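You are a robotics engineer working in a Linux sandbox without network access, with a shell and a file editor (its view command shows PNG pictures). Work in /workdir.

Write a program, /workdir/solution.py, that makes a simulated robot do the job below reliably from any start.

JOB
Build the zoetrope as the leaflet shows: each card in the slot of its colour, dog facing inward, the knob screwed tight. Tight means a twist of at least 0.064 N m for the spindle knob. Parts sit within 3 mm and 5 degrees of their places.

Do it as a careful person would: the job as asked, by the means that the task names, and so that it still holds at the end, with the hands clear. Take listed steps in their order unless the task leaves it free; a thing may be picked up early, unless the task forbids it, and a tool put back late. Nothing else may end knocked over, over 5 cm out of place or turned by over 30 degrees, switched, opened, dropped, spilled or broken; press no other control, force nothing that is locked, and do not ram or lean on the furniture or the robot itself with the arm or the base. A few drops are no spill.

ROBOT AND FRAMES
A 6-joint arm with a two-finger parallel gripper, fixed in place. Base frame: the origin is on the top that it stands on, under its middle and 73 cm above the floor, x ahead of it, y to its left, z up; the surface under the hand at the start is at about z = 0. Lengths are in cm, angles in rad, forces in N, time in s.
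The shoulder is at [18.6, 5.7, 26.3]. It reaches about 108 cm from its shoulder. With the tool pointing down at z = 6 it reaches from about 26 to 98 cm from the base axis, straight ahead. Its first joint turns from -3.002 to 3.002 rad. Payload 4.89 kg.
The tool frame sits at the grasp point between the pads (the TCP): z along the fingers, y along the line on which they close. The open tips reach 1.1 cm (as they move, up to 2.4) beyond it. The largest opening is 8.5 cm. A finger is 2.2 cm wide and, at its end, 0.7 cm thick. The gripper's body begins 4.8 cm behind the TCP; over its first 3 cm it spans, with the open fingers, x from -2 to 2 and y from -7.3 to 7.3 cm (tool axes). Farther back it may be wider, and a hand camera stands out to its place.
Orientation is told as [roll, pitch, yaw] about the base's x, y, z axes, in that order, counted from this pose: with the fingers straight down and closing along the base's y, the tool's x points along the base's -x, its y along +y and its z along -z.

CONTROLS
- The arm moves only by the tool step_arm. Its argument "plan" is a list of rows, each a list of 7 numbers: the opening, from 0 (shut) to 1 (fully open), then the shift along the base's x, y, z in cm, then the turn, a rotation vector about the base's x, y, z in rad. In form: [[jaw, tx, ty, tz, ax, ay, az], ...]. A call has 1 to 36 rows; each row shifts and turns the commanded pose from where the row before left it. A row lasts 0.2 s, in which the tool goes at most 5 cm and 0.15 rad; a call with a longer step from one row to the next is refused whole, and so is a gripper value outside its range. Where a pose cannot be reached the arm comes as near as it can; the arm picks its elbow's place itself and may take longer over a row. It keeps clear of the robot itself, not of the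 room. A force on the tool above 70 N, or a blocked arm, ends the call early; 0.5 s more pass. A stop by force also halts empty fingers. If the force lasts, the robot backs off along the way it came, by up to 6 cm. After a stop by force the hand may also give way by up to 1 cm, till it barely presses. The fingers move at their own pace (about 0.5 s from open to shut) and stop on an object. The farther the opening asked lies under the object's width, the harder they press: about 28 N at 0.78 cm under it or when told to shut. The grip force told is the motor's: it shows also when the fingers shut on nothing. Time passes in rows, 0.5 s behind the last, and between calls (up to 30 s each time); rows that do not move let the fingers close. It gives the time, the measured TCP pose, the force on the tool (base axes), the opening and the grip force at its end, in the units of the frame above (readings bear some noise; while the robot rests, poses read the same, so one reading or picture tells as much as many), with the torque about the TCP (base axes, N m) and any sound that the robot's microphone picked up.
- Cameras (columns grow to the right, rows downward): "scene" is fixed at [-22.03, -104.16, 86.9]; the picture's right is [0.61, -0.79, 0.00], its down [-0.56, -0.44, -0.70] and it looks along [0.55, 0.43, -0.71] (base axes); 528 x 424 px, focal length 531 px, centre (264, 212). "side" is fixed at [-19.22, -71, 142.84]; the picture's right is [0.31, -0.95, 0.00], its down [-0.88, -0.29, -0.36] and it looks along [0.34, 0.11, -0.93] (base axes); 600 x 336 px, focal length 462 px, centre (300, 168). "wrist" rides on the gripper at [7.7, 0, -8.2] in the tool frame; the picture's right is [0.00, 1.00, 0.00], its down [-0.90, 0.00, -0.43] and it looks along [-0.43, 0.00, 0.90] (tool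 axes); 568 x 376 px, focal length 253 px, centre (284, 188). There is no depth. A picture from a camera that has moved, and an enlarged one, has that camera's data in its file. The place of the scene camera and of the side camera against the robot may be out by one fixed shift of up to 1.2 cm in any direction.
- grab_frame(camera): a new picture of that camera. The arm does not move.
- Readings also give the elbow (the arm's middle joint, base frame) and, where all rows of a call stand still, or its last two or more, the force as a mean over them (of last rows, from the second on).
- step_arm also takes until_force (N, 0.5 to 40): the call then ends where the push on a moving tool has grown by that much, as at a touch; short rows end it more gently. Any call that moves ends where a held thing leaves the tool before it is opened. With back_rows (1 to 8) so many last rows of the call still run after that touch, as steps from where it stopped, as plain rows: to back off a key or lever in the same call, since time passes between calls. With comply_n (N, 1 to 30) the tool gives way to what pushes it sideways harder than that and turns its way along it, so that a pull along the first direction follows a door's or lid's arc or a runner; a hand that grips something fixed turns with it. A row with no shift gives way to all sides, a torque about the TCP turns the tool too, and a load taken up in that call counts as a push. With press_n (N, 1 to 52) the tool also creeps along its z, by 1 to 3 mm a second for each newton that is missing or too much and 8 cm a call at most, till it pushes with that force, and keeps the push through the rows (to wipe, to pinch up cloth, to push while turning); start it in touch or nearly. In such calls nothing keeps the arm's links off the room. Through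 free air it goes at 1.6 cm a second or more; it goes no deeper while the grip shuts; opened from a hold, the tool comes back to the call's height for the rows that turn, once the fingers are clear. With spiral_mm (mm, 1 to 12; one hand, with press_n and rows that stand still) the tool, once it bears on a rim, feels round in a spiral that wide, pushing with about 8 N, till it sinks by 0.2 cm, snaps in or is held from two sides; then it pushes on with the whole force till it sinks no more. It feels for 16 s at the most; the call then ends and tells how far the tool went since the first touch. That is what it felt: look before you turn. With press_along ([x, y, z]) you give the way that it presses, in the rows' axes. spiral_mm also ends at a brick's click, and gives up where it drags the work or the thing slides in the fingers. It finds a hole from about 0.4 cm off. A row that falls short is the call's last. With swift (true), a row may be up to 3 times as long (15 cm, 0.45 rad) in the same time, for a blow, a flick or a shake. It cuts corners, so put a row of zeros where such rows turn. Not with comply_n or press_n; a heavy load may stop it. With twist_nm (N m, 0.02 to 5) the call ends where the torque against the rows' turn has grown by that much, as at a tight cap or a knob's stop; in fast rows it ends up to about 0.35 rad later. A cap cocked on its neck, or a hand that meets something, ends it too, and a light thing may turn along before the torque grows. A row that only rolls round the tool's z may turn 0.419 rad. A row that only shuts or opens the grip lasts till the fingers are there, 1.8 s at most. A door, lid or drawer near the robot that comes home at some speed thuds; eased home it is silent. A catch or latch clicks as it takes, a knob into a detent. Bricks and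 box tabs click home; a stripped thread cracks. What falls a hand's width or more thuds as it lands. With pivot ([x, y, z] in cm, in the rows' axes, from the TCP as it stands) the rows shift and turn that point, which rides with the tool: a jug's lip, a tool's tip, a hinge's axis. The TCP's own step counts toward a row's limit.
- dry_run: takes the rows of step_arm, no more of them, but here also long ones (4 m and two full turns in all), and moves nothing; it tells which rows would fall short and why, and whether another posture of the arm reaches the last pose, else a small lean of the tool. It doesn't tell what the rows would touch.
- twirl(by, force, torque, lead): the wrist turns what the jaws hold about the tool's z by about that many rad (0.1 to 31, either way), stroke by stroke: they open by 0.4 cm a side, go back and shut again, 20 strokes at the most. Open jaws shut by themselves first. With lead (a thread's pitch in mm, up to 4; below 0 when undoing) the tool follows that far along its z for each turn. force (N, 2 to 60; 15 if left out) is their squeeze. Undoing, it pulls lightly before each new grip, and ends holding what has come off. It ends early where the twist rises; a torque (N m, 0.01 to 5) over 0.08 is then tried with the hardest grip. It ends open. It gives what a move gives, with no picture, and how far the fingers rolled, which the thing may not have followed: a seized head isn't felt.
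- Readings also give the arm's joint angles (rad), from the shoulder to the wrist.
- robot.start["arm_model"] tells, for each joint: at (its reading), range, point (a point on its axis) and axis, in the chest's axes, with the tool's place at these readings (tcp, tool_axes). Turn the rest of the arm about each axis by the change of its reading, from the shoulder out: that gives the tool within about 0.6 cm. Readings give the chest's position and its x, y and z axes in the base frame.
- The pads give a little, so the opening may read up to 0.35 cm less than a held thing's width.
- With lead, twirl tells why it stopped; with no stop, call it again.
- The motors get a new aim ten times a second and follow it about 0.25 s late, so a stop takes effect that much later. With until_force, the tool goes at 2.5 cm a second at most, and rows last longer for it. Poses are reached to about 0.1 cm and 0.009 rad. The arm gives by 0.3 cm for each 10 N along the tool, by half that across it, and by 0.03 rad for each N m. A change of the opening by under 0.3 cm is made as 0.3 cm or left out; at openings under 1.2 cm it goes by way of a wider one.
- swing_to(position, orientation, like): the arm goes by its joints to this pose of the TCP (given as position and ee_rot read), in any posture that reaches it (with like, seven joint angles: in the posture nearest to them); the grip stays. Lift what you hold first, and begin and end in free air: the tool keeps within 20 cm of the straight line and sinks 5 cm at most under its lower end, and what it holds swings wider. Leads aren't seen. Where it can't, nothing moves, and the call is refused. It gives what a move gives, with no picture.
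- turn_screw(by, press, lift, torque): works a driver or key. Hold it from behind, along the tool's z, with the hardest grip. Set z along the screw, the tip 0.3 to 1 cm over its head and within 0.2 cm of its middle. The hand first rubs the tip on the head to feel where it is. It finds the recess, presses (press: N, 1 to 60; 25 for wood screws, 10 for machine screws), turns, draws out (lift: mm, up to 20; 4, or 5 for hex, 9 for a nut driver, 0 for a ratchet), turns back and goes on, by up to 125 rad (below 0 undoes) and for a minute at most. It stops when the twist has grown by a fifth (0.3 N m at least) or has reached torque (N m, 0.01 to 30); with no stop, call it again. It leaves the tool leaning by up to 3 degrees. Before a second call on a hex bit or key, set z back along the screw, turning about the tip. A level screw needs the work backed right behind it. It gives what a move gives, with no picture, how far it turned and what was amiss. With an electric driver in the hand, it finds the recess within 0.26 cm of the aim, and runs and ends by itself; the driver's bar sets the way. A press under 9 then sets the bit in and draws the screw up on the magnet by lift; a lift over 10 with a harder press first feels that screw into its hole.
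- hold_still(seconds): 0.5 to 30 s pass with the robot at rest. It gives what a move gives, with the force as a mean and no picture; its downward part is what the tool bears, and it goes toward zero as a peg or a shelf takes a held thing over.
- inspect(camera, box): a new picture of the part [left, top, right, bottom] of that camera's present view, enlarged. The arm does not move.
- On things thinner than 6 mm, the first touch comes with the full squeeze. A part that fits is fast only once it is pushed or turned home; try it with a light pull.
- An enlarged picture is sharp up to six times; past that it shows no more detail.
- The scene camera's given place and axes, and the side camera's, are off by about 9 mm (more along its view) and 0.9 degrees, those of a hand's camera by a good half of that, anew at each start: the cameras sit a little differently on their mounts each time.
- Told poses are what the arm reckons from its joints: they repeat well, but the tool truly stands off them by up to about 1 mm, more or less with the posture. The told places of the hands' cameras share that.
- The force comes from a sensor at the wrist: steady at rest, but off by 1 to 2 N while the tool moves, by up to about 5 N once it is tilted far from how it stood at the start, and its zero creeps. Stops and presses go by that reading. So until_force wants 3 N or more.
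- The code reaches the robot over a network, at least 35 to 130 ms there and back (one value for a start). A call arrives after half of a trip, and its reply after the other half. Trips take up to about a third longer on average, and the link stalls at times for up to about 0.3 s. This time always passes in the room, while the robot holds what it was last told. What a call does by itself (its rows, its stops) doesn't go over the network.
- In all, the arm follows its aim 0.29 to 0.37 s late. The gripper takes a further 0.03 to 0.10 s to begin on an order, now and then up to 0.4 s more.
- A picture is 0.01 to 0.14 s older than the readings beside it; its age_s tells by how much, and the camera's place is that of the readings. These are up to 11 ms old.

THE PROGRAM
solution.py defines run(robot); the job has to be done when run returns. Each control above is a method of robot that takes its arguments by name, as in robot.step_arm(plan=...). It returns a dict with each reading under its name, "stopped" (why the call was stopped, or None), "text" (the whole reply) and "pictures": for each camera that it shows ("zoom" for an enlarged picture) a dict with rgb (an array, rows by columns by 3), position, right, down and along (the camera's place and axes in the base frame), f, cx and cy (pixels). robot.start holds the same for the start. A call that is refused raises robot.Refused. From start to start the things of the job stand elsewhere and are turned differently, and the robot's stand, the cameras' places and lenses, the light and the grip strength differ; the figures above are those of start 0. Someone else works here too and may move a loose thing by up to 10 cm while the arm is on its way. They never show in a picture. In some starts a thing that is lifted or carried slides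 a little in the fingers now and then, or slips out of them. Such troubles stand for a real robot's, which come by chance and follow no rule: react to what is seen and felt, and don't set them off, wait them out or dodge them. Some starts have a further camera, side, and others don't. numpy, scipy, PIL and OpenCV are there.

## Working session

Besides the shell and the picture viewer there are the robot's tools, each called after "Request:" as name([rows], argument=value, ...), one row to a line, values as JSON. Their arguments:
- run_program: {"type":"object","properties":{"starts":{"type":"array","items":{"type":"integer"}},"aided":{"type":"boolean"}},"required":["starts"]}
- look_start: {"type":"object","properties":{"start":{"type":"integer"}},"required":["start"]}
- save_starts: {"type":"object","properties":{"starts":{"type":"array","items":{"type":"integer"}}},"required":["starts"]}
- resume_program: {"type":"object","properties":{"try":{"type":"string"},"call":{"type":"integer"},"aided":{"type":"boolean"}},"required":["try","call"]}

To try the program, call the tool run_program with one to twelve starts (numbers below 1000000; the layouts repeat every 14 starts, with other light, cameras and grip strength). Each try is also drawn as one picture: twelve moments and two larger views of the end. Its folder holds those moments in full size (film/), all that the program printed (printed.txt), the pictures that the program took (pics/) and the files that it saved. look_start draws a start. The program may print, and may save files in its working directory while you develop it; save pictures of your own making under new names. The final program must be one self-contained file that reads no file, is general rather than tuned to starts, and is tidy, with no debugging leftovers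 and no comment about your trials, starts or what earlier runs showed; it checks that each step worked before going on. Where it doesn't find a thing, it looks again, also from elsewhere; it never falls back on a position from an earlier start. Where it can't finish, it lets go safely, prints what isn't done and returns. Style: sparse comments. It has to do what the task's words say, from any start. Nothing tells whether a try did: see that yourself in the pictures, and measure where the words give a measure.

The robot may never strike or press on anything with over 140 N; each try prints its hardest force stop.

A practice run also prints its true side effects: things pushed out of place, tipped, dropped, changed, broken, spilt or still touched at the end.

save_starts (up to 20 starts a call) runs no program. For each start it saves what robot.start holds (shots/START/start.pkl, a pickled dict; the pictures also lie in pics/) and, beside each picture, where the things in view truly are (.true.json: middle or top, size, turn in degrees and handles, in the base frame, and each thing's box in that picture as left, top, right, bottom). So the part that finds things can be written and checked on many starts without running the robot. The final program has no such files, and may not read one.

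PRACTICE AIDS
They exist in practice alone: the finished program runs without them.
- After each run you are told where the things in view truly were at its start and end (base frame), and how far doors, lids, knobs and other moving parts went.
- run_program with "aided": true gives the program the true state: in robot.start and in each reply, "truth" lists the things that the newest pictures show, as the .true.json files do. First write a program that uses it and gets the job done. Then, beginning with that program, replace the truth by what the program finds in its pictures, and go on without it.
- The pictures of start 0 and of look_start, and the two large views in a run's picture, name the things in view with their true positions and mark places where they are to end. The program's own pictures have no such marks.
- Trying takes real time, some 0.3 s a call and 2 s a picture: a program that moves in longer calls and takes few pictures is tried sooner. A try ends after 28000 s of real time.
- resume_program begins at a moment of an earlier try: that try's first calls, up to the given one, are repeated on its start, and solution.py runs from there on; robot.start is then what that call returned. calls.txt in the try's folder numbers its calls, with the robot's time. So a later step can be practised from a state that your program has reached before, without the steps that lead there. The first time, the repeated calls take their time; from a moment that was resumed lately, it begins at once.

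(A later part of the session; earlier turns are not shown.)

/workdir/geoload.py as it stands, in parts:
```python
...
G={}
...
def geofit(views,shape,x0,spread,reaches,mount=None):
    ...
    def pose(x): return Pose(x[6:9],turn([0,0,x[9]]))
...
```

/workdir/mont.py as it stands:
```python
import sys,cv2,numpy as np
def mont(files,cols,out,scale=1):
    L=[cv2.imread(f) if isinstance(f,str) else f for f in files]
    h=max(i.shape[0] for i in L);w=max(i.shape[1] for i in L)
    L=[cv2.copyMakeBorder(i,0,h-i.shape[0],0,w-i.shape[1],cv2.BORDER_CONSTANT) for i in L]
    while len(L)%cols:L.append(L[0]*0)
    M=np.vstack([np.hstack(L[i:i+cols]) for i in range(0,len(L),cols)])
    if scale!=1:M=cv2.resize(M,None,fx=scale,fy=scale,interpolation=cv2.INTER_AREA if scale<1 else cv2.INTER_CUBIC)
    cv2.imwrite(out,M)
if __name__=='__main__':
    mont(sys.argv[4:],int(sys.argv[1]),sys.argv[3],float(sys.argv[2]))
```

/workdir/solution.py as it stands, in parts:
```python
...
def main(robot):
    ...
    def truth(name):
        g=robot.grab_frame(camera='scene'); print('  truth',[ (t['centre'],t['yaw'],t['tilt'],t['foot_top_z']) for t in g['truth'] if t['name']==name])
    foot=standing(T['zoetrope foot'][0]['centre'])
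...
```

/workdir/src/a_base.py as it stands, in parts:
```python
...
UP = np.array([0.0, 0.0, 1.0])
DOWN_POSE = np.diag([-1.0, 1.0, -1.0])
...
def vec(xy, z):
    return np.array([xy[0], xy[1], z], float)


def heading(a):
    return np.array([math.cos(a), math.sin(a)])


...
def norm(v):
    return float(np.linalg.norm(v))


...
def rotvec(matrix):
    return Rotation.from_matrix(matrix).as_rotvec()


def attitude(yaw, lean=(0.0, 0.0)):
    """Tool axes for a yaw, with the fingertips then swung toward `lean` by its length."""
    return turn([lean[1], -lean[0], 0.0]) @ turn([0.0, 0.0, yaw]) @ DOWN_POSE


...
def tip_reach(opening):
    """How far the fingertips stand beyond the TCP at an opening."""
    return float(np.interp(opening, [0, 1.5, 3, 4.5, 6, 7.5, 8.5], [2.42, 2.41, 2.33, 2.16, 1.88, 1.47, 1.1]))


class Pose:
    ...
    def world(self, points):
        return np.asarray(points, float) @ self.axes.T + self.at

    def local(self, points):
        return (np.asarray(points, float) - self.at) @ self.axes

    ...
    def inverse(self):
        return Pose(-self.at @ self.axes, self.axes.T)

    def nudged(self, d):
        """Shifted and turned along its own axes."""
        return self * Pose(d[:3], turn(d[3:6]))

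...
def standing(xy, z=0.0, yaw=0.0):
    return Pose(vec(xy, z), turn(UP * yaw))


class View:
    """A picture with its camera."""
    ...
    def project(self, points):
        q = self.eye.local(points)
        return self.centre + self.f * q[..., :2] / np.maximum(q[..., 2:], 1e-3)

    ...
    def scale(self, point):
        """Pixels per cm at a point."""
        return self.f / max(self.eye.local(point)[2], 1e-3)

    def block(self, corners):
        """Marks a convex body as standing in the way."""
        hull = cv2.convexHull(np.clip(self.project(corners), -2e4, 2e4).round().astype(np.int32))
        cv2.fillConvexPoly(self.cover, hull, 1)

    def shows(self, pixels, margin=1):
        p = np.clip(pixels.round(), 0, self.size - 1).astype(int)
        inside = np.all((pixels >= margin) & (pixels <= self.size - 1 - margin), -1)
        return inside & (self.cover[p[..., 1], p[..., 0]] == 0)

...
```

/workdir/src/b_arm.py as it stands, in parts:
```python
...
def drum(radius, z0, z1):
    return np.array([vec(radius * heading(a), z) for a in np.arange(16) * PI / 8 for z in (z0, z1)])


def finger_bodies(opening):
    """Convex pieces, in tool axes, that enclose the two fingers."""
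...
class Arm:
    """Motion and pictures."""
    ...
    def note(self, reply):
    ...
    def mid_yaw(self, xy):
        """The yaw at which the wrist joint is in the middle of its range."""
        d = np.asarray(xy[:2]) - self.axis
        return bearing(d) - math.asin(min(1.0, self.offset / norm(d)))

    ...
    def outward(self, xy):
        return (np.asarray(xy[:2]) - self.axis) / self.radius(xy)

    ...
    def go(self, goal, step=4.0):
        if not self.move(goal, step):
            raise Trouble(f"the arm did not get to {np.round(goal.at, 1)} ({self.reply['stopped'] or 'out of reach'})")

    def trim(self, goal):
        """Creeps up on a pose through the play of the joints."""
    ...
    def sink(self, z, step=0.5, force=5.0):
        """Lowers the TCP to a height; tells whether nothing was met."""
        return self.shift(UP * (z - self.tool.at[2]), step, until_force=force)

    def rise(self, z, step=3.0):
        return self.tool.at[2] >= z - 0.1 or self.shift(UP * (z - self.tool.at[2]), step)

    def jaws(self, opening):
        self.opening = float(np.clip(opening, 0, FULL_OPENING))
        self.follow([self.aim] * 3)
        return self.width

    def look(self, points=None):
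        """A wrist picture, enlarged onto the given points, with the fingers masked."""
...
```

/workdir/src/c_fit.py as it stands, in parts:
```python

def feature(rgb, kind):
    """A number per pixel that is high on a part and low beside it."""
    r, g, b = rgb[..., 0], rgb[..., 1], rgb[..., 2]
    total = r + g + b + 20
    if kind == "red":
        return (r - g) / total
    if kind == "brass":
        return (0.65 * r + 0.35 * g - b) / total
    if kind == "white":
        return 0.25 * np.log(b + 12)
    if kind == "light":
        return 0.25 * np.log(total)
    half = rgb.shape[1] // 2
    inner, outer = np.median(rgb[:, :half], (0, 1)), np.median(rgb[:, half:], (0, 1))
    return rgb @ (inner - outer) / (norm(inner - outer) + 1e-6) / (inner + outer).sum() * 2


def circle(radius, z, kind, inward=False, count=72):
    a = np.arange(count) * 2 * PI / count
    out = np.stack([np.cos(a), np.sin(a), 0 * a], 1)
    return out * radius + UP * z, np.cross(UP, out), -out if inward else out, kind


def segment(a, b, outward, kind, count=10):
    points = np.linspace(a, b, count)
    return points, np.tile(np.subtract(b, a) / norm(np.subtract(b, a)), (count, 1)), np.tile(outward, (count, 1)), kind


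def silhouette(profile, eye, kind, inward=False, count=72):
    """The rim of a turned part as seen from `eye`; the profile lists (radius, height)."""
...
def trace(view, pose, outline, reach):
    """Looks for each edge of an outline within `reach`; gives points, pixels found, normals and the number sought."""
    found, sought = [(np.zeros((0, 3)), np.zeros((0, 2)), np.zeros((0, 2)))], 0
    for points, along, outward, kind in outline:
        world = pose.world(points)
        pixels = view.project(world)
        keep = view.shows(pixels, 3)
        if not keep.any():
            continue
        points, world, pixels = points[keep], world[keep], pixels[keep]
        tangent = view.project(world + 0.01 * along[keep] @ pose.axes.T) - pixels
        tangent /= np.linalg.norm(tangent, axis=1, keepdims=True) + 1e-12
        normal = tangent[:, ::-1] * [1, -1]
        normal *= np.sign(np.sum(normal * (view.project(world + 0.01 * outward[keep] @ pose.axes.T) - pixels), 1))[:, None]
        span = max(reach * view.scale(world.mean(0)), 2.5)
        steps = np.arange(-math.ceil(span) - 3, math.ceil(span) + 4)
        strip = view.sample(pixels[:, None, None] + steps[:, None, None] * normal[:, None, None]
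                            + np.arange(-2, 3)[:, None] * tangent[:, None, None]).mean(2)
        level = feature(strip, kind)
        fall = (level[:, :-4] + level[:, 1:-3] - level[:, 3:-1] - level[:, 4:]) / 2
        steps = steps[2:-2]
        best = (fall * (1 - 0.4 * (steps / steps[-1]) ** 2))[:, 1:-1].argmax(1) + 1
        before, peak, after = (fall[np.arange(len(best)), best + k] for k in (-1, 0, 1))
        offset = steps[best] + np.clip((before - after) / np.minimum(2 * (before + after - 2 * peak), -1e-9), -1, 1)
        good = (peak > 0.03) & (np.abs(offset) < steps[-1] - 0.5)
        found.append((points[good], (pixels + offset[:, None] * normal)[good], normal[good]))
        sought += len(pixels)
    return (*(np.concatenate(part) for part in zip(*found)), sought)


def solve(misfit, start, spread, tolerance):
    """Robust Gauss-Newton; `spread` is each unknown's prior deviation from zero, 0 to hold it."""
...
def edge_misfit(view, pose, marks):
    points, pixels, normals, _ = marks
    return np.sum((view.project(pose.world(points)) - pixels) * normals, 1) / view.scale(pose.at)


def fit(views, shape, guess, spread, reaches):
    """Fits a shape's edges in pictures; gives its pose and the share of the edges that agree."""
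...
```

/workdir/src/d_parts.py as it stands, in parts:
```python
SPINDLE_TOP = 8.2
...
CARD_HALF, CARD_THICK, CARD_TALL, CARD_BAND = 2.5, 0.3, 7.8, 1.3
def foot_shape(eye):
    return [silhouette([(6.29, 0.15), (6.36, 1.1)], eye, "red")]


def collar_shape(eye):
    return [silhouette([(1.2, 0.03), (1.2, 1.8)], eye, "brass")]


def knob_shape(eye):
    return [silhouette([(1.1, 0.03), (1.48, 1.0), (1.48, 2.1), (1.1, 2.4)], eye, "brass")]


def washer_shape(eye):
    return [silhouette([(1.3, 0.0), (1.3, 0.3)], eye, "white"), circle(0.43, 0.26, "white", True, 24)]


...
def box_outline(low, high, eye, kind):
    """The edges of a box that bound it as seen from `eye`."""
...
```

Request:
run_program(starts=[4], aided=true)

```text
start 4: the program ran to its end; ended at 229 s after 150 calls; force stops 0; side effects: none; picture: runs/006_start4/film.png
truly, at the start (base frame, cm): zoetrope foot middle [56.7, -14.7, 4.1], turned -78.0 degrees; picture card middle [40.8, -1.5, 5.5], turned -21.0 degrees; picture card middle [71.3, -23.8, 5.5], turned -29.0 degrees; picture card middle [35.0, 6.0, 5.5], turned -21.0 degrees; picture card middle [80.7, -23.3, 5.5], turned -29.0 degrees; picture card middle [33.3, 1.3, 5.5], turned -21.0 degrees; picture card middle [73.7, -19.4, 5.5], turned -29.0 degrees; picture card middle [78.3, -27.7, 5.5], turned -29.0 degrees; picture card middle [42.5, 3.2, 5.5], turned -21.0 degrees; slotted turntable middle [89.4, -44.3, 1.4], turned -74.0 degrees; rim ring middle [23.7, 15.5, 0.7], turned 52.0 degrees; bearing collar middle [71.9, -11.2, 0.9], turned -49.0 degrees; nylon washer middle [56.8, -37.2, 2.3], turned 135.0 degrees; nylon washer middle [60.8, -41.1, 2.3], turned 135.0 degrees; spindle knob middle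 [50.0, 10.5, 1.2], turned 114.0 degrees; peg block middle [58.8, -39.2, 1.3], turned -45.0 degrees
truly, at the end (base frame, cm): zoetrope foot middle [56.6, -14.7, 4.1], turned -78.0 degrees; picture card middle [40.8, -1.5, 5.5], turned -21.0 degrees; picture card middle [71.3, -23.8, 5.5], turned -29.0 degrees; picture card middle [35.0, 6.0, 5.5], turned -21.0 degrees; picture card middle [80.7, -23.3, 5.5], turned -29.0 degrees; picture card middle [33.3, 1.3, 5.5], turned -21.0 degrees; picture card middle [73.7, -19.4, 5.5], turned -29.0 degrees; picture card middle [78.3, -27.7, 5.5], turned -29.0 degrees; picture card middle [42.5, 3.2, 5.5], turned -21.0 degrees; slotted turntable middle [56.7, -14.7, 5.5], turned -72.0 degrees; rim ring middle [23.7, 15.5, 0.7], turned 52.0 degrees; bearing collar middle [56.7, -14.7, 2.9], turned -37.0 degrees; nylon washer middle [56.7, -14.7, 4.0], turned 153.0 degrees; nylon washer middle [53.7, -12.1, 4.8], turned -52.0 degrees; spindle knob middle [56.0, -10.2, 5.8], turned 99.0 degrees; card rack middle [76.0, -23.5, 1.5], turned -29.0 degrees
4  -3.12] 0.6176470588235294
above [ 56.56 -14.1   11.8 ] w 2.6 F [-0.7 -0.4 -0.4] [0.09, -0.1, 0.01] None 
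enter [ 56.57 -14.12  10.82] w 2.6 F [-0.7 -1.2  1.2] [0.07, -0.16, 0.03] stopped in row 12: the force on the tool changed by as much as was asked; the commanded pose now lies on the row's line, as far along as the tool got 
  bottom [ 56.71 -14.68   7.57]
  truth [([56.6, -14.7, 5.5], -72.0, 0, [4.1, 6.9])]
nylon washer [ 60.83 -41.16   2.1 ] 0.9791666666666666
down [ 60.85 -41.09   4.23] w 4.96 F [-0.4 -0.2  0.3] [0.01, -0.06, 0.01] None 
shut [ 60.85 -41.08   4.25] w 2.6 F [-0.2 -1.   0.3] [0.14, -0.02, 0.01] None 
lifted [ 60.84 -41.07  16.03] w 2.6 F [-0.4 -0.2 -0.7] [0.02, -0.05, 0.0] None 
foot [ 56.56 -14.43   0.  ] 0.078125
inhand [0.04 0.1  0.03] 0.8227848101265823
above [ 56.59 -14.36  10.74] w 2.6 F [-1.5 -0.2  0.3] [0.03, -0.2, 0.01] None 
  err [ 0.02 -0.01 -0.01]
enter [ 56.57 -14.4   10.32] w 2.6 F [-0.5 -0.9  0.5] [0.1, -0.07, 0.01] stopped in row 6: the force on the tool changed by as much as was asked; the commanded pose now lies on the row's line, as far along as the tool got 
  bottom [ 56.56 -14.47   8.17]
  truth [([56.6, -14.7, 4.0], 153.0, 0, [3.8, 4.1]), ([56.6, -14.3, 8.0], 162.0, 50, [6.5, 9.5])]
spindle knob [50.12 10.53  0.  ] 0.8611111111111112
down [50.09 10.5   3.17] w 5.36 F [-0.4 -0.4  0.1] [0.05, -0.06, 0.03] None 
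shut [50.08 10.5   3.18] w 2.94 F [-0.4 -0.5  0.2] [0.06, -0.08, 0.02] None 
lifted [50.1  10.56 15.97] w 2.94 F [-0.6 -0.9 -1.6] [0.13, -0.08, 0.0] None 
foot [ 56.67 -14.24   0.  ] 0.06153846153846154
inhand [-0.19  0.14  0.07] 0.8301886792452831
above [ 56.69 -14.21  11.79] w 2.94 F [-0.6 -0.6 -0.8] [0.09, -0.07, -0.01] None 
  err [0.06 0.03 0.01]
enter [ 56.67 -14.23  11.57] w 2.94 F [-0.7  0.1  0.4] [-0.03, -0.12, 0.01] stopped in row 5: the force on the tool changed by as much as was asked; the commanded pose now lies on the row's line, as far along as the tool got 
  bottom [ 56.71 -14.22   8.39]
time_s: 227.9
position: [56.57, -14.17, 11.18]
ee_rot: [0.004, 0.0, -0.014]
wrist_force: [-0.1, -0.3, -0.1]
mean force: [-0.07, -0.39, 0.05]
torque: [0.05, 0.0, 0.01]
width: 0.0
finger_force: 19.2
joint angles: [-0.532, 0.384, 0.0, 2.07, 2.452, 1.569, -0.518]
elbow: [20.11, -7.49, 65.7]
chest position: [0.01, -0.0, 26.31]
chest axes: [[1.0, 0.0, 0.0], [0.0, 1.0, 0.0], [0.0, 0.0, 1.0]]
fingers rolled: 2.618
strokes: 2
stopped: the grip shut on nothing
  truth [([56.0, -10.2, 5.8], 99.0, 178, [4.5, 7.0])]
```

```bash
cd /workdir; cat runs/006_start4/printed.txt
```

```text
cal [-6.68 -1.26  6.82  0.    0.05 -0.08 -0.11  0.07] 0.01268858838575807 [ 56.69 -14.69   0.  ]
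touch 8.5 1.10 [ 43.67 -14.71   1.1 ] w 8.53 F [-0.5 -1.   0.7] [0.12, -0.05, 0.0] stopped in row 13: the force on the tool changed by as much as was asked; the commanded pose now lies on the row's line, as far along as the tool got 
touch 4.0 2.22 [ 43.62 -14.68   2.27] w 4.0 F [ 0.  -0.8  0.6] [0.11, 0.0, 0.01] stopped in row 11: the force on the tool changed by as much as was asked; the commanded pose now lies on the row's line, as far along as the tool got 
touch 2.6 2.35 [ 43.63 -14.72   2.4 ] w 2.6 F [-0.3 -1.1  0.7] [0.15, -0.03, 0.02] stopped in row 11: the force on the tool changed by as much as was asked; the commanded pose now lies on the row's line, as far along as the tool got 
touch 0.0 2.42 [ 43.62 -14.7    2.42] w 0.0 F [-0.6 -1.1  0.5] [0.14, -0.07, 0.02] stopped in row 12: the force on the tool changed by as much as was asked; the commanded pose now lies on the row's line, as far along as the tool got 
bearing collar [ 71.93 -11.19   0.  ] 1.0
down [ 71.98 -11.2    2.65] w 4.8 F [ 0.3 -0.3  0.2] [0.04, 0.04, 0.02] None 
shut [ 71.98 -11.21   2.63] w 2.23 F [-0.8 -1.   0.1] [0.12, -0.1, 0.0] None 
lifted [ 71.96 -11.17  15.99] w 2.23 F [-0.6 -0.6 -1.3] [0.08, -0.08, -0.01] None 
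foot [ 56.66 -14.68   0.  ] 0.890625
inhand [ 0.11 -0.03 -0.02] 0.6122448979591837
above [ 56.76 -14.67  11.24] w 2.23 F [ 0.1 -0.4 -0.8] [0.06, 0.03, 0.01] None 
  err [0.05 0.04 0.01]
enter [ 56.75 -14.69  10.66] w 2.23 F [-1.8 -0.8  0.6] [0.07, -0.14, 0.01] stopped in row 8: the force on the tool changed by as much as was asked; the commanded pose now lies on the row's line, as far along as the tool got 
  bottom [ 56.7  -14.67   8.03]
  truth [([56.7, -14.7, 2.9], -37.0, 0, [2.0, 3.8])]
nylon washer [ 56.85 -37.21   2.1 ] 0.9791666666666666
down [ 56.83 -37.21   4.15] w 4.96 F [-0.2 -0.3  0.8] [0.05, -0.04, 0.01] None 
shut [ 56.83 -37.21   4.17] w 2.6 F [-0.1 -0.2  0.7] [0.0, -0.01, 0.0] None 
lifted [ 56.83 -37.21  15.99] w 2.6 F [-1.2  0.2 -0.6] [-0.04, -0.17, 0.0] None 
foot [ 56.69 -14.64   0.  ] 0.90625
inhand [0.01 0.01 0.01] 0.6538461538461539
above [ 56.65 -14.68  10.73] w 2.6 F [-0.4 -0.1  0.6] [0.0, -0.02, 0.02] None 
  err [-0.02 -0.03  0.06]
enter [ 56.7  -14.68   9.43] w 2.6 F [-0.3 -0.7  0.6] [0.1, -0.04, 0.0] None 
slide [ 56.65 -14.66   6.36] w 2.6 F [-0.9 -0.2  0.5] [0.02, -0.12, 0.0] None 
seat [ 56.67 -14.67   5.86] w 2.6 F [-0.2 -0.4  1. ] [0.07, -0.04, 0.02] stopped in row 9: the force on the tool changed by as much as was asked; the commanded pose now lies on the row's line, as far along as the tool got 
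  bottom [ 56.69 -14.66   3.79]
  truth [([56.7, -14.6, 4.0], 153.0, 0, [3.8, 4.1]), ([60.8, -41.1, 2.3], 135.0, 0, [2.1, 2.4])]
table [ 89.42 -44.37   0.  ] 1.0
table [ 89.43 -44.35   0.  ] 1.0 0.2860449512880157
down [ 88.89 -44.13   3.31] w 5.49 F [-1.3  1.4  2.1] [-0.01, -0.07, -0.02] None 
shut [ 88.97 -44.1    3.54] w 2.76 F [-0.4  0.3  3.2] [-0.15, 0.15, 0.03] None 
lift [ 88.93 -44.09   5.11] w 2.6 F [-0.5  0.1 -1.6] [-0.02, -0.08, -0.01] None 
up [ 87.17 -43.17  17.03] w 2.6 F [-0.5  0.1 -1.4] [-0.01, -0.06, 0.0] None 
inhand [ 0.29 -0.04  0.35] [  5.96 -11.14  -3.12] 0.6176470588235294
above [ 56.56 -14.1   11.8 ] w 2.6 F [-0.7 -0.4 -0.4] [0.09, -0.1, 0.01] None 
enter [ 56.57 -14.12  10.82] w 2.6 F [-0.7 -1.2  1.2] [0.07, -0.16, 0.03] stopped in row 12: the force on the tool changed by as much as was asked; the commanded pose now lies on the row's line, as far along as the tool got 
  bottom [ 56.71 -14.68   7.57]
  truth [([56.6, -14.7, 5.5], -72.0, 0, [4.1, 6.9])]
nylon washer [ 60.83 -41.16   2.1 ] 0.9791666666666666
down [ 60.85 -41.09   4.23] w 4.96 F [-0.4 -0.2  0.3] [0.01, -0.06, 0.01] None 
shut [ 60.85 -41.08   4.25] w 2.6 F [-0.2 -1.   0.3] [0.14, -0.02, 0.01] None 
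lifted [ 60.84 -41.07  16.03] w 2.6 F [-0.4 -0.2 -0.7] [0.02, -0.05, 0.0] None 
foot [ 56.56 -14.43   0.  ] 0.078125
inhand [0.04 0.1  0.03] 0.8227848101265823
above [ 56.59 -14.36  10.74] w 2.6 F [-1.5 -0.2  0.3] [0.03, -0.2, 0.01] None 
  err [ 0.02 -0.01 -0.01]
enter [ 56.57 -14.4   10.32] w 2.6 F [-0.5 -0.9  0.5] [0.1, -0.07, 0.01] stopped in row 6: the force on the tool changed by as much as was asked; the commanded pose now lies on the row's line, as far along as the tool got 
  bottom [ 56.56 -14.47   8.17]
  truth [([56.6, -14.7, 4.0], 153.0, 0, [3.8, 4.1]), ([56.6, -14.3, 8.0], 162.0, 50, [6.5, 9.5])]
spindle knob [50.12 10.53  0.  ] 0.8611111111111112
down [50.09 10.5   3.17] w 5.36 F [-0.4 -0.4  0.1] [0.05, -0.06, 0.03] None 
shut [50.08 10.5   3.18] w 2.94 F [-0.4 -0.5  0.2] [0.06, -0.08, 0.02] None 
lifted [50.1  10.56 15.97] w 2.94 F [-0.6 -0.9 -1.6] [0.13, -0.08, 0.0] None 
foot [ 56.67 -14.24   0.  ] 0.06153846153846154
inhand [-0.19  0.14  0.07] 0.8301886792452831
above [ 56.69 -14.21  11.79] w 2.94 F [-0.6 -0.6 -0.8] [0.09, -0.07, -0.01] None 
  err [0.06 0.03 0.01]
enter [ 56.67 -14.23  11.57] w 2.94 F [-0.7  0.1  0.4] [-0.03, -0.12, 0.01] stopped in row 5: the force on the tool changed by as much as was asked; the commanded pose now lies on the row's line, as far along as the tool got 
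  bottom [ 56.71 -14.22   8.39]
time_s: 227.9
position: [56.57, -14.17, 11.18]
ee_rot: [0.004, 0.0, -0.014]
wrist_force: [-0.1, -0.3, -0.1]
mean force: [-0.07, -0.39, 0.05]
torque: [0.05, 0.0, 0.01]
width: 0.0
finger_force: 19.2
joint angles: [-0.532, 0.384, 0.0, 2.07, 2.452, 1.569, -0.518]
elbow: [20.11, -7.49, 65.7]
chest position: [0.01, -0.0, 26.31]
chest axes: [[1.0, 0.0, 0.0], [0.0, 1.0, 0.0], [0.0, 0.0, 1.0]]
fingers rolled: 2.618
strokes: 2
stopped: the grip shut on nothing
  truth [([56.0, -10.2, 5.8], 99.0, 178, [4.5, 7.0])]
```

```bash
cd /workdir; cat > logload.py <<'E'
import pickle,sys
for f in ('a_base','b_arm','c_fit','d_parts'): exec(open(f'/workdir/src/{f}.py').read())
from mont import mont
np.set_printoptions(precision=3,suppress=True,linewidth=150)
def load(path):
    out=[]
    for tag,p,t,k in pickle.load(open(path,'rb')):
        v=View(p); v.tool=Pose(*t) if t else None; v.tag=tag; v.k=k; out.append(v)
    return out
def draw(v,pose,outline,im=None,col=(255,255,0),gain=1.5):
    im=np.clip(v.rgb[...,::-1]*gain,0,255).astype(np.uint8).copy() if im is None else im
    for o in outline:
        for p in v.project(pose.world(o[0])): cv2.circle(im,tuple((np.clip(p,-999,9999)*16).round().astype(int).tolist()),14,col,-1,cv2.LINE_AA,4)
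    return im
E
python3 - <<'E'
from logload import *
V=load('runs/006_start4/log.pkl'); ims=[]
sh={'bearing':collar_shape,'nylon':washer_shape,'spindle':knob_shape,'table':sector_shape}
for v in V:
    if 'held' in v.k and len(ims)<9 :
        p=v.tool*Pose(*v.k['held']); print(v.tag)
        ims.append(draw(v,p,sh[v.tag.split()[0]](p.local(v.eye.at))))
mont(ims,3,'/tmp/a.png')
E
```

```text
bearing collar shut
bearing collar held
nylon washer shut
nylon washer held
table held
nylon washer shut
nylon washer held
spindle knob shut
spindle knob held
```

View /tmp/a.png

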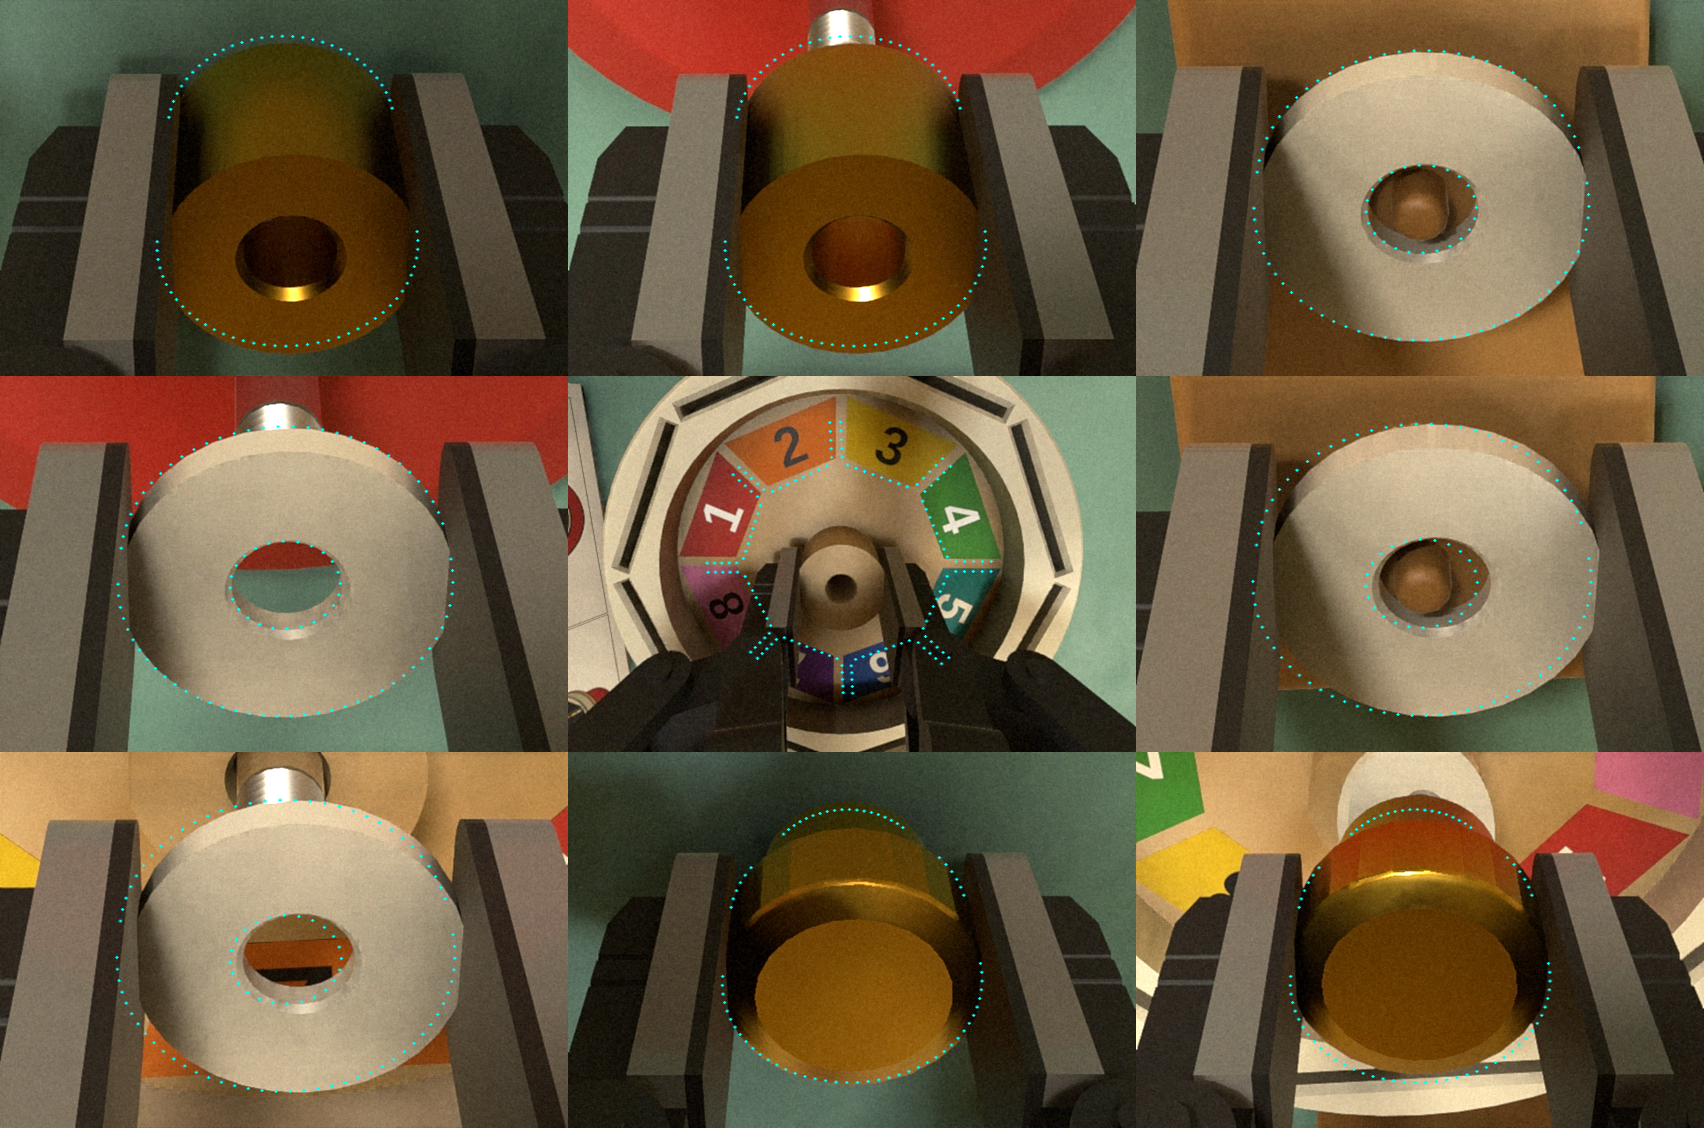

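```bash
cd /workdir; python3 - <<'E'
s=open('src/c_fit.py').read()
i=s.index('def feature');j=s.index('def circle')
s=s[:i]+'''def fall(strips, kind):
    """How strongly the colour changes from a part to its outside along strips across its edge."""
    def drop(level):
        return (level[:, :-4] + level[:, 1:-3] - level[:, 3:-1] - level[:, 4:]) / 2

    r, g, b = np.moveaxis(strips, -1, 0)
    total = r + g + b + 20
    if kind == "red":
        return drop((r - g) / total)
    if kind == "brass":
        return drop((0.65 * r + 0.35 * g - b) / total)
    if kind == "white":
        return drop(0.25 * np.log(b + 12))
    if kind == "any":
        return 0.25 * np.linalg.norm(drop(np.log(strips + 25)), axis=-1)
    half = strips.shape[1] // 2
    inner, outer = np.median(strips[:, :half], (0, 1)), np.median(strips[:, half:], (0, 1))
    return drop(strips @ (inner - outer)) * 2 / (norm(inner - outer) * (inner + outer).sum() + 1e-6)


'''+s[j:]
s=s.replace('''        level = feature(strip, kind)
        fall = (level[:, :-4] + level[:, 1:-3] - level[:, 3:-1] - level[:, 4:]) / 2
''','''        change = fall(strip, kind)
''').replace("best = (fall *","best = (change *").replace("(fall[np.arange","(change[np.arange")
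s+='''

def likeliest(view, shape, poses):
    """Of many poses, the one whose outline runs best along edges of the picture."""
    middle = poses[len(poses) // 2]
    outline = shape(middle.local(view.eye.at))
    points, along = (np.concatenate([edge[k] for edge in outline]) for k in (0, 1))
    blur = max(1.0, 0.035 * view.scale(middle.at))
    shades = cv2.GaussianBlur(np.log(view.smooth + 25), (0, 0), blur)
    slopes = [cv2.Sobel(shades, cv2.CV_32F, *d) * blur / 8 for d in ((1, 0), (0, 1))]
    at, axes = np.array([p.at for p in poses]), np.array([p.axes for p in poses])
    pixels, ahead = (view.project(np.einsum("pij,nj->pni", axes, q) + at[:, None]) for q in (points, points + 0.01 * along))
    tangent = (ahead - pixels) / (np.linalg.norm(ahead - pixels, axis=-1, keepdims=True) + 1e-12)
    du, dv = (cv2.remap(s, pixels.astype(np.float32), None, cv2.INTER_LINEAR) for s in slopes)
    across = np.linalg.norm(du * tangent[..., 1:] - dv * tangent[..., :1], axis=-1)
    astray = np.linalg.norm(du * tangent[..., :1] + dv * tangent[..., 1:], axis=-1)
    strength = np.maximum(across - 2 * astray, 0)
    score = np.where(view.shows(pixels), strength / (strength + 0.06), 0.15).mean(1)
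    return poses[int(score.argmax())]
'''
open('src/c_fit.py','w').write(s)
s=open('src/d_parts.py').read()
s=s.replace('''def washer_shape''','''def near_collar_shape(eye):
    return collar_shape(eye) + [circle(1.2, 1.8, "any", count=36), circle(0.5, 1.8, "any", count=28)]


def near_knob_shape(eye):
    return knob_shape(eye) + [circle(1.1, 2.4, "any", count=40)]


def washer_shape''')
open('src/d_parts.py','w').write(s)
E
python3 - <<'E'
from logload import *
import time
V=load('runs/006_start4/log.pkl'); ims=[]
sh={'bearing':(near_collar_shape,2.23),'nylon':(washer_shape,2.6),'spindle':(near_knob_shape,2.94)}
for v in V:
    if 'held' in v.k and v.tag.split()[0] in sh:
        shape,w=sh[v.tag.split()[0]]
        for b in finger_bodies(w): v.block(v.tool.world(b))
        h=Pose(*v.k['held']); h=Pose([h.at[0],0,h.at[2]],DOWN_POSE); p=v.tool*h
        t=time.time()
        hyp=[p.nudged([x,0,z,0,a,0]) for a in np.arange(-4,5)*.06 for x in np.arange(-10,11)*.06 for z in np.arange(-10,11)*.06]
        p1=likeliest(v,shape,hyp)
        p2,q=fit([v],shape,p1,[.2,.1,.2,0.0,.1,0],[.12,.08,.05])
        print(v.tag,p.local(p1.at),p.local(p2.at),np.degrees(rotvec(p.axes.T@p2.axes)),round(q,2),round(time.time()-t,2))
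        im=draw(v,p2,shape(p2.local(v.eye.at))); im[v.cover>0]//=2; ims.append(im)
mont([ims[i] for i in (1,3,6,7)],4,'/tmp/a.png',.8)
E
```

```text
bearing collar shut [ 0.06 -0.    0.06] [0.072 0.031 0.021] [-0.     0.581  0.   ] 0.97 0.33
bearing collar held [0.06 0.   0.06] [ 0.096  0.032 -0.015] [0.    0.699 0.   ] 0.78 0.25
nylon washer shut [ 0.3  -0.   -0.36] [ 0.084  0.036 -0.086] [-0.    -1.418  0.   ] 0.95 0.19
nylon washer held [ 0.06  0.   -0.06] [ 0.023  0.031 -0.014] [ 0.    -0.329 -0.   ] 0.66 0.19
nylon washer shut [ 0.18 -0.   -0.24] [ 0.071  0.038 -0.084] [-0.   -1.12  0.  ] 0.91 0.19
nylon washer held [ 0.3   0.   -0.36] [ 0.149  0.045 -0.176] [-0.   -2.18  0.  ] 0.83 0.18
spindle knob shut [-0.24  0.    0.24] [-0.267  0.024  0.282] [ 0.    -0.617  0.   ] 0.7 0.2
spindle knob held [-0.12  0.   -0.12] [-0.101 -0.002 -0.1  ] [-0.    -0.844  0.   ] 0.55 0.2
```

View /tmp/a.png

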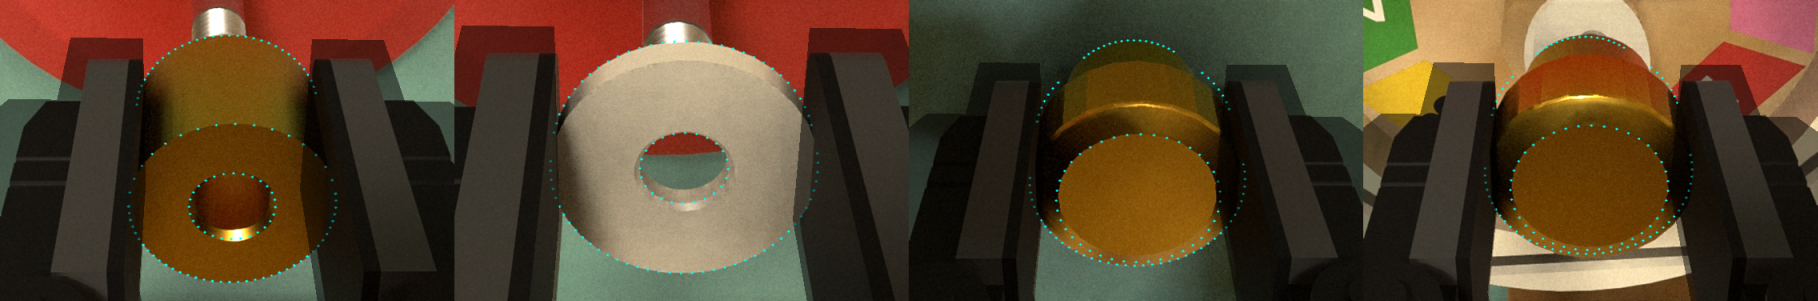

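```bash
cd /workdir; python3 - <<'E'
from geoload import *
def run(name,c,sh,g,sp,re=[.12,.08,.05,.04]):
    x,p=geofit(G[name],sh,[*M,*c,0,0,*g],[0]*6+[1,1,0,0,*sp],re);print(name,x[6:8],x[10:])
k=[50.056,10.513]
run('spindle knob',k,lambda e,g:[circle(g[0],g[1],'any')],[1.12,2.4],[.1,.1])
run('spindle knob',k,lambda e,g:[silhouette([(g[0],0.02),(g[1],g[2]),(g[1],g[3]),(1.14,2.42)],e,'brass')],[1.1,1.48,1.0,2.1],[.1,.1,.3,.2],[.2,.12,.08,.05])
c=[71.936,-11.232]
run('bearing collar',c,lambda e,g:[circle(g[0],g[1],'any'),circle(g[2],g[1],'any')],[1.2,1.8,.5],[.1,.1,.1])
run('bearing collar',c,lambda e,g:[silhouette([(g[0],g[1]),(g[0],g[2])],e,'brass')],[1.2,0,1.8],[.1,.1,.1])
w=[56.825,-37.234]
run('nylon washer',w,lambda e,g:[silhouette([(g[0],g[1]),(g[0],g[2])],e,'white')],[1.3,2.1,2.4],[.1,.1,.1])
run('nylon washer',w,lambda e,g:[silhouette([(g[0],g[1]),(g[0],g[2])],e,'white',True)],[.43,2.17,2.35],[.1,.1,.1])
p=standing(k,0.02)
ims=[draw(v,p,[silhouette([(1.1,0),(1.48,1),(1.48,2.1),(1.14,2.4)],p.local(v.eye.at),'brass'),circle(1.14,2.4,'any')]) for v in G['spindle knob'][1:]]
mont(ims,3,'/tmp/a.png')
E
```

```text
mad 0.0100 inl 0.92 253 288
spindle knob [50.042 10.495] [1.085 2.413]
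mad 0.0099 inl 0.94 288 288
spindle knob [50.056 10.509] [1.111 1.475 1.171 2.197]
mad 0.0094 inl 0.95 543 576
bearing collar [ 71.932 -11.236] [1.195 1.827 0.513]
mad 0.0095 inl 0.92 279 288
bearing collar [ 71.936 -11.228] [1.193 0.062 1.828]
mad 0.0048 inl 1.00 288 288
nylon washer [ 56.825 -37.234] [1.302 2.117 2.427]
mad 0.0080 inl 0.96 260 288
nylon washer [ 56.816 -37.235] [0.432 2.182 2.394]
```

View /tmp/a.png

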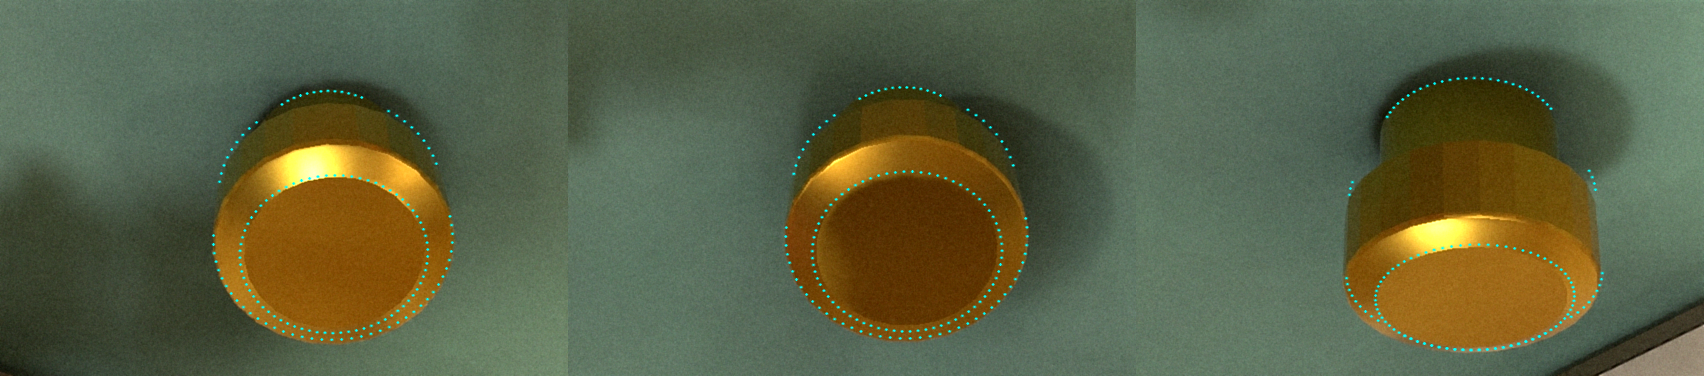

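```bash
cd /workdir; python3 - <<'E'
s=open('src/d_parts.py').read()
s=s.replace("[(1.1, 0.03), (1.48, 1.0), (1.48, 2.1), (1.1, 2.4)]","[(1.11, 0.0), (1.475, 1.15), (1.475, 2.175), (1.09, 2.4)]")
s=s.replace('circle(1.1, 2.4, "any", count=40)','circle(1.09, 2.39, "any", count=40)')
s=s.replace('[(1.2, 0.03), (1.2, 1.8)]','[(1.195, 0.03), (1.195, 1.8)]').replace('circle(1.2, 1.8, "any", count=36), circle(0.5, 1.8','circle(1.195, 1.8, "any", count=36), circle(0.513, 1.8')
s=s.replace('circle(0.43, 0.26, "white", True, 24)','silhouette([(0.432, 0.06), (0.432, 0.27)], eye, "white", True, 24)')
open('src/d_parts.py','w').write(s)
E
python3 - <<'E'
from logload import *
import time
V=load('runs/006_start4/log.pkl'); ims=[]
sh={'bearing':(near_collar_shape,2.23),'nylon':(washer_shape,2.6),'spindle':(near_knob_shape,2.94)}
for v in V:
    if 'held' in v.k and v.tag.split()[0] in sh:
        shape,w=sh[v.tag.split()[0]]
        for b in finger_bodies(w): v.block(v.tool.world(b))
        h=Pose(*v.k['held']); h=Pose([h.at[0],0,h.at[2]],DOWN_POSE); p=v.tool*h
        t=time.time()
        hyp=[p.nudged([x,0,z,0,a,0]) for a in np.arange(-4,5)*.06 for x in np.arange(-10,11)*.06 for z in np.arange(-10,11)*.06]
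        p1=likeliest(v,shape,hyp)
        p2,q=fit([v],shape,p1,[.2,.1,.2,0.0,.1,0],[.12,.08,.05])
        print(v.tag,p.local(p1.at),p.local(p2.at),np.degrees(rotvec(p.axes.T@p2.axes)),round(q,2),round(time.time()-t,2))
E
```

```text
bearing collar shut [ 0.06 -0.    0.06] [0.055 0.032 0.04 ] [-0.     0.593  0.   ] 0.98 0.31
bearing collar held [0.06 0.   0.06] [0.078 0.036 0.007] [ 0.     0.648 -0.   ] 0.73 0.24
nylon washer shut [ 0.12 -0.   -0.12] [ 0.07   0.034 -0.069] [ 0.   -1.24  0.  ] 0.94 0.18
nylon washer held [ 0.06  0.   -0.06] [ 0.036  0.03  -0.032] [ 0.    -0.531 -0.   ] 0.62 0.18
nylon washer shut [ 0.3  -0.   -0.36] [ 0.112  0.041 -0.135] [-0.    -1.796  0.   ] 0.94 0.19
nylon washer held [ 0.06 -0.   -0.06] [ 0.088  0.039 -0.106] [-0.    -1.305  0.   ] 0.9 0.18
spindle knob shut [-0.12  0.    0.06] [-0.104  0.029  0.056] [-0.    -0.605 -0.   ] 0.98 0.2
spindle knob held [-0.12  0.   -0.12] [-0.055  0.031 -0.162] [-0.    -0.985  0.   ] 0.95 0.2
```

```bash
cd /workdir; cat >> src/d_parts.py <<'E'


def held_card_shape(eye):
    half, x = CARD_THICK / 2, math.copysign(CARD_HALF, eye[0])
    across = [segment([x, -0.07, z], [x, 0.07, z], UP, "any", 5) for z in (0.0, CARD_TALL - CARD_BAND, CARD_TALL)]
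    return box_outline((-CARD_HALF, -half, 0.0), (CARD_HALF, half, CARD_TALL), eye, "any") + across


class Part:
    """A round part; `tips` is where the fingertips go, above its underside."""

    def __init__(self, name, shape, held_shape, radius, tall, tips, rest=0.0):
        self.name, self.shape, self.held_shape = name, shape, held_shape
        self.radius, self.tall, self.tips, self.rest = radius, tall, tips, rest


FOOT = Part("foot", foot_shape, None, 6.4, 1.2, None)
COLLAR = Part("collar", collar_shape, near_collar_shape, 1.2, 1.8, 0.3)
WASHER = Part("washer", washer_shape, washer_shape, 1.3, 0.3, -0.25, 2.1)
TURNTABLE = Part("turntable", turntable_shape, sector_shape, 7.95, 2.0, 1.0)
KNOB = Part("knob", knob_shape, near_knob_shape, 1.5, 2.4, 0.8)
RING = Part("ring", ring_shape, ring_shape, 8.1, 1.3, 0.2)
FOOT_TOP, COLLAR_TOP, TURNTABLE_SEAT, HUB_TOP, KNOB_SEAT = 2.0, 3.8, 4.1, 6.9, 7.2
E
cat > src/x_phys.py <<'E'

import pickle
LOG=[]
def keep(tag,v,**k):
    LOG.append((tag,dict(rgb=v.rgb,f=v.f,cx=v.centre[0]+.5,cy=v.centre[1]+.5,position=v.eye.at,right=v.eye.axes[:,0],down=v.eye.axes[:,1],along=v.eye.axes[:,2]),(v.tool.at,v.tool.axes),k))
def run(robot):
    try: main(robot)
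    finally: pickle.dump(LOG,open('log.pkl','wb'))
def main(robot):
    np.set_printoptions(precision=2,suppress=True)
    a=Arm(robot)
    T={}
    for t in robot.start['truth']: T.setdefault(t['name'],[]).append(t)
    def st(tag): print('  ',tag,a.tool.at,'w',a.width,'F',a.force,a.reply['torque'],(a.reply['stopped'] or '')[:70],[ (k,v) for k,v in a.reply.items() if 'sound' in k or 'heard' in k])
    def P(xy,z,yaw,lean=(0,0)): return Pose(vec(xy,z),attitude(yaw,lean))
    def over(xy,z,yaw,lean=(0,0),high=16):
        a.rise(high); a.go(P(xy,max(z,high),yaw,lean)); a.go(P(xy,z,yaw,lean))
    def truth(name,near=None):
        g=robot.grab_frame(camera='wrist'); L=[t for t in g['truth'] if t['name']==name and (near is None or norm(np.array(t['centre'][:2])-near[:2])<1.5)]
        print('   truth',[ (t['centre'],t['yaw'],t['tilt'],t['foot_top_z']) for t in L]); return L
    foot=standing(T['zoetrope foot'][0]['centre'])
    m=a.mid_yaw(foot.at); views=[]
    for dy,z in ((0,26),(1.4,12),(2.8,26),(2.8,12),(0,12),(-1.4,26),(-2.8,12),(-1.4,12)):
        a.go(P(foot.at[:2]+heading(m+dy)*2,z,m+dy)); views.append(a.look(foot.world(drum(8,0,1))))
    x=np.zeros(9); m0=a.mount
    def fp(x):
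        p=foot.nudged([*x[6:8],0,0,0,0]); return Pose(p.at,p.axes@np.diag([1+x[8],1+x[8],1]))
    for reach in (1.2,.6,.3,.15,.1):
        p=fp(x); marks=[trace(v,p,foot_shape(v.eye.at-p.at),reach) for v in views]
        def mis(x):
            for v in views: v.eye=v.tool*m0.nudged(x[:6])
            return np.concatenate([edge_misfit(v,fp(x),k) for v,k in zip(views,marks)])
        x=solve(mis,x,[.5]*3+[.01]*3+[2,2,.005],max(reach/3,.02)); r=mis(x)
    a.mount=m0.nudged(x[:6]); foot=standing(fp(x).at); print('cal',x*10,np.median(abs(r)),foot.at)
    def pick(name,i,part):
        p=standing(T[name][i]['centre'],part.rest); yaw=a.mid_yaw(p.at); r,h=part.radius,part.tall
        a.opening=2*r+2.4
        over(p.at,part.rest+h+6,yaw)
        v=a.look(p.world(drum(r+.6,0,h))); keep(name,v)
        p,q=fit([v],part.shape,p,[1,1,0,0,0,0],[.4,.2,.1]); print(name,p.at,q)
        z=part.rest+part.tips+tip_reach(2*r)
        a.trim(P(p.at,z+h+1,yaw)); a.sink(z); a.jaws(0); st('shut')
        held=a.tool.inverse()*p; held=Pose([held.at[0],0,held.at[2]],DOWN_POSE)
        a.rise(z+2,.5); a.rise(16); st('lifted')
        return held
    def inhand(name,held,part):
        p=a.tool*held
        v=a.look(p.world(drum(part.radius+.5,-.3,part.tall))); keep(name+' held',v,held=(held.at,held.axes),w=a.width)
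        if part is WASHER: hyp=[p.nudged([x,0,0,0,0,0]) for x in np.arange(-10,11)*.06]; sp=[.2,.1,.003,0,.001,0]
        else: hyp=[p.nudged([x,0,z,0,b,0]) for b in np.arange(-4,5)*.06 for x in np.arange(-10,11)*.06 for z in np.arange(-10,11)*.06]; sp=[.2,.1,.2,0,.1,0]
        p2,q=fit([v],part.held_shape,likeliest(v,part.held_shape,hyp),sp,[.12,.08,.05]); print('   inhand',p.local(p2.at),np.degrees(rotvec(p.axes.T@p2.axes)),q)
        return a.tool.inverse()*p2
    table=None
    def centre():
        nonlocal foot,table
        if table is None:
            v=a.look(foot.world(drum(7.5,0,1))); keep('foot',v)
            foot,q=fit([v],foot_shape,foot,[1,1,0,0,0,0],[.4,.2,.1]); print('   foot',foot.at,q)
        else:
            v=a.look(table.world(drum(6.5,0,1))); keep('mounted',v)
            table=likeliest(v,sector_shape,[table.nudged([0,0,0,0,0,b]) for b in np.arange(-30,31)*.012])
            table,q=fit([v],sector_shape,table,[1,1,.1,0,0,.1],[.2,.1,.06]); print('   table',table.at,np.degrees(table.yaw),q); foot=standing(table.at)
    def enter(goal,seat,release=True):
        a.trim(goal(SPINDLE_TOP+.4)); print('   err',a.tool.at-goal(SPINDLE_TOP+.4).at)
        ok=a.sink(goal(SPINDLE_TOP-.8).at[2],.1,8 if release else 5); st('enter')
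        if ok and release: ok=a.sink(goal(seat+.5).at[2],.4,10); st('slide')
        if ok: a.sink(goal(seat-.3).at[2],.08,6); st('seat')
    def thread(name,held,seat,part,release=True):
        yaw=a.mid_yaw(foot.at)
        def goal(z): return standing(foot.at,z,yaw)*held.inverse()
        a.go(goal(13)); a.go(goal(SPINDLE_TOP+1.5))
        centre(); held=inhand(name,held,part)
        enter(goal,seat,release)
        print('   bottom',(a.tool*held).at)
        if release:
            a.jaws(a.width+1.2); a.rise(16); truth(name)
    thread('bearing collar',pick('bearing collar',0,COLLAR),2.0,COLLAR)
    thread('nylon washer',pick('nylon washer',0,WASHER),3.8,WASHER)
    t=T['slotted turntable'][0]; p=standing(t['centre'],0,math.radians(t['yaw']+90)); out=a.outward(p.at)
    yaw=a.mid_yaw(p.at)-2.85; lean=-heading(yaw)*.3
    a.opening=5.5
    over(p.at[:2]-out*6,13,yaw,lean)
    v=a.look(p.world(drum(8.5,0,2))); keep('table',v)
    p,q=fit([v],turntable_shape,p,[1,1,0,0,0,0],[.4,.2,.1])
    p,q=fit([v],sector_shape,p,[1,1,0,0,0,.1],[.2,.1]); print('table',p.at,q,p.yaw)
    ax=attitude(yaw,lean); g=Pose(p.world([0,0,1.0+1.1*math.sin(.3)])-ax[:,2]*tip_reach(2.8),ax)
    a.trim(Pose(g.at+UP*3,ax)); print(a.reply['joint angles']); a.sink(g.at[2]); st('down'); a.jaws(0); st('shut')
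    held=a.tool.inverse()*p
    a.rise(g.at[2]+2,.5); st('lift'); a.go(Pose(vec(a.tool.at[:2]-out*2,17),ax),2); st('up')
    ty=p.yaw+a.mid_yaw(foot.at)-a.mid_yaw(p.at)+.3
    def goal(z): return standing(foot.at,z,ty)*held.inverse()
    a.go(goal(13),2.5); a.go(goal(SPINDLE_TOP+1))
    q0=a.tool*held; v=a.look(q0.world(drum(6.5,0,2))); keep('table held',v,held=(held.at,held.axes),w=a.width)
    q1,q=fit([v],sector_shape,q0,[.3,.3,.3,.1,.1,.1],[.3,.15,.08]); print('   inhand',q1.at-q0.at,np.degrees(rotvec(q1.axes@q0.axes.T)),q)
    held=a.tool.inverse()*q1
    enter(goal,4.1)
    table=a.tool*held; print('   bottom',table.at); table=standing(table.at,4.1,table.yaw)
    a.jaws(4.5); a.rise(16); truth('slotted turntable')
    thread('nylon washer',pick('nylon washer',1,WASHER),6.9,WASHER)
    thread('spindle knob',pick('spindle knob',0,KNOB),7.2,KNOB,False)
    print('AT KNOB')
    for i in range(3):
        r=a.note(robot.twirl(by=31,lead=1.25,torque=0.1)); print(r['text']); truth('spindle knob')
        if r['stopped']: break
    a.opening=5; a.rise(20)
    centre(); truth('slotted turntable')
E
cat src/a_base.py src/b_arm.py src/c_fit.py src/d_parts.py src/x_phys.py > solution.py
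```

```text
(no output)
```

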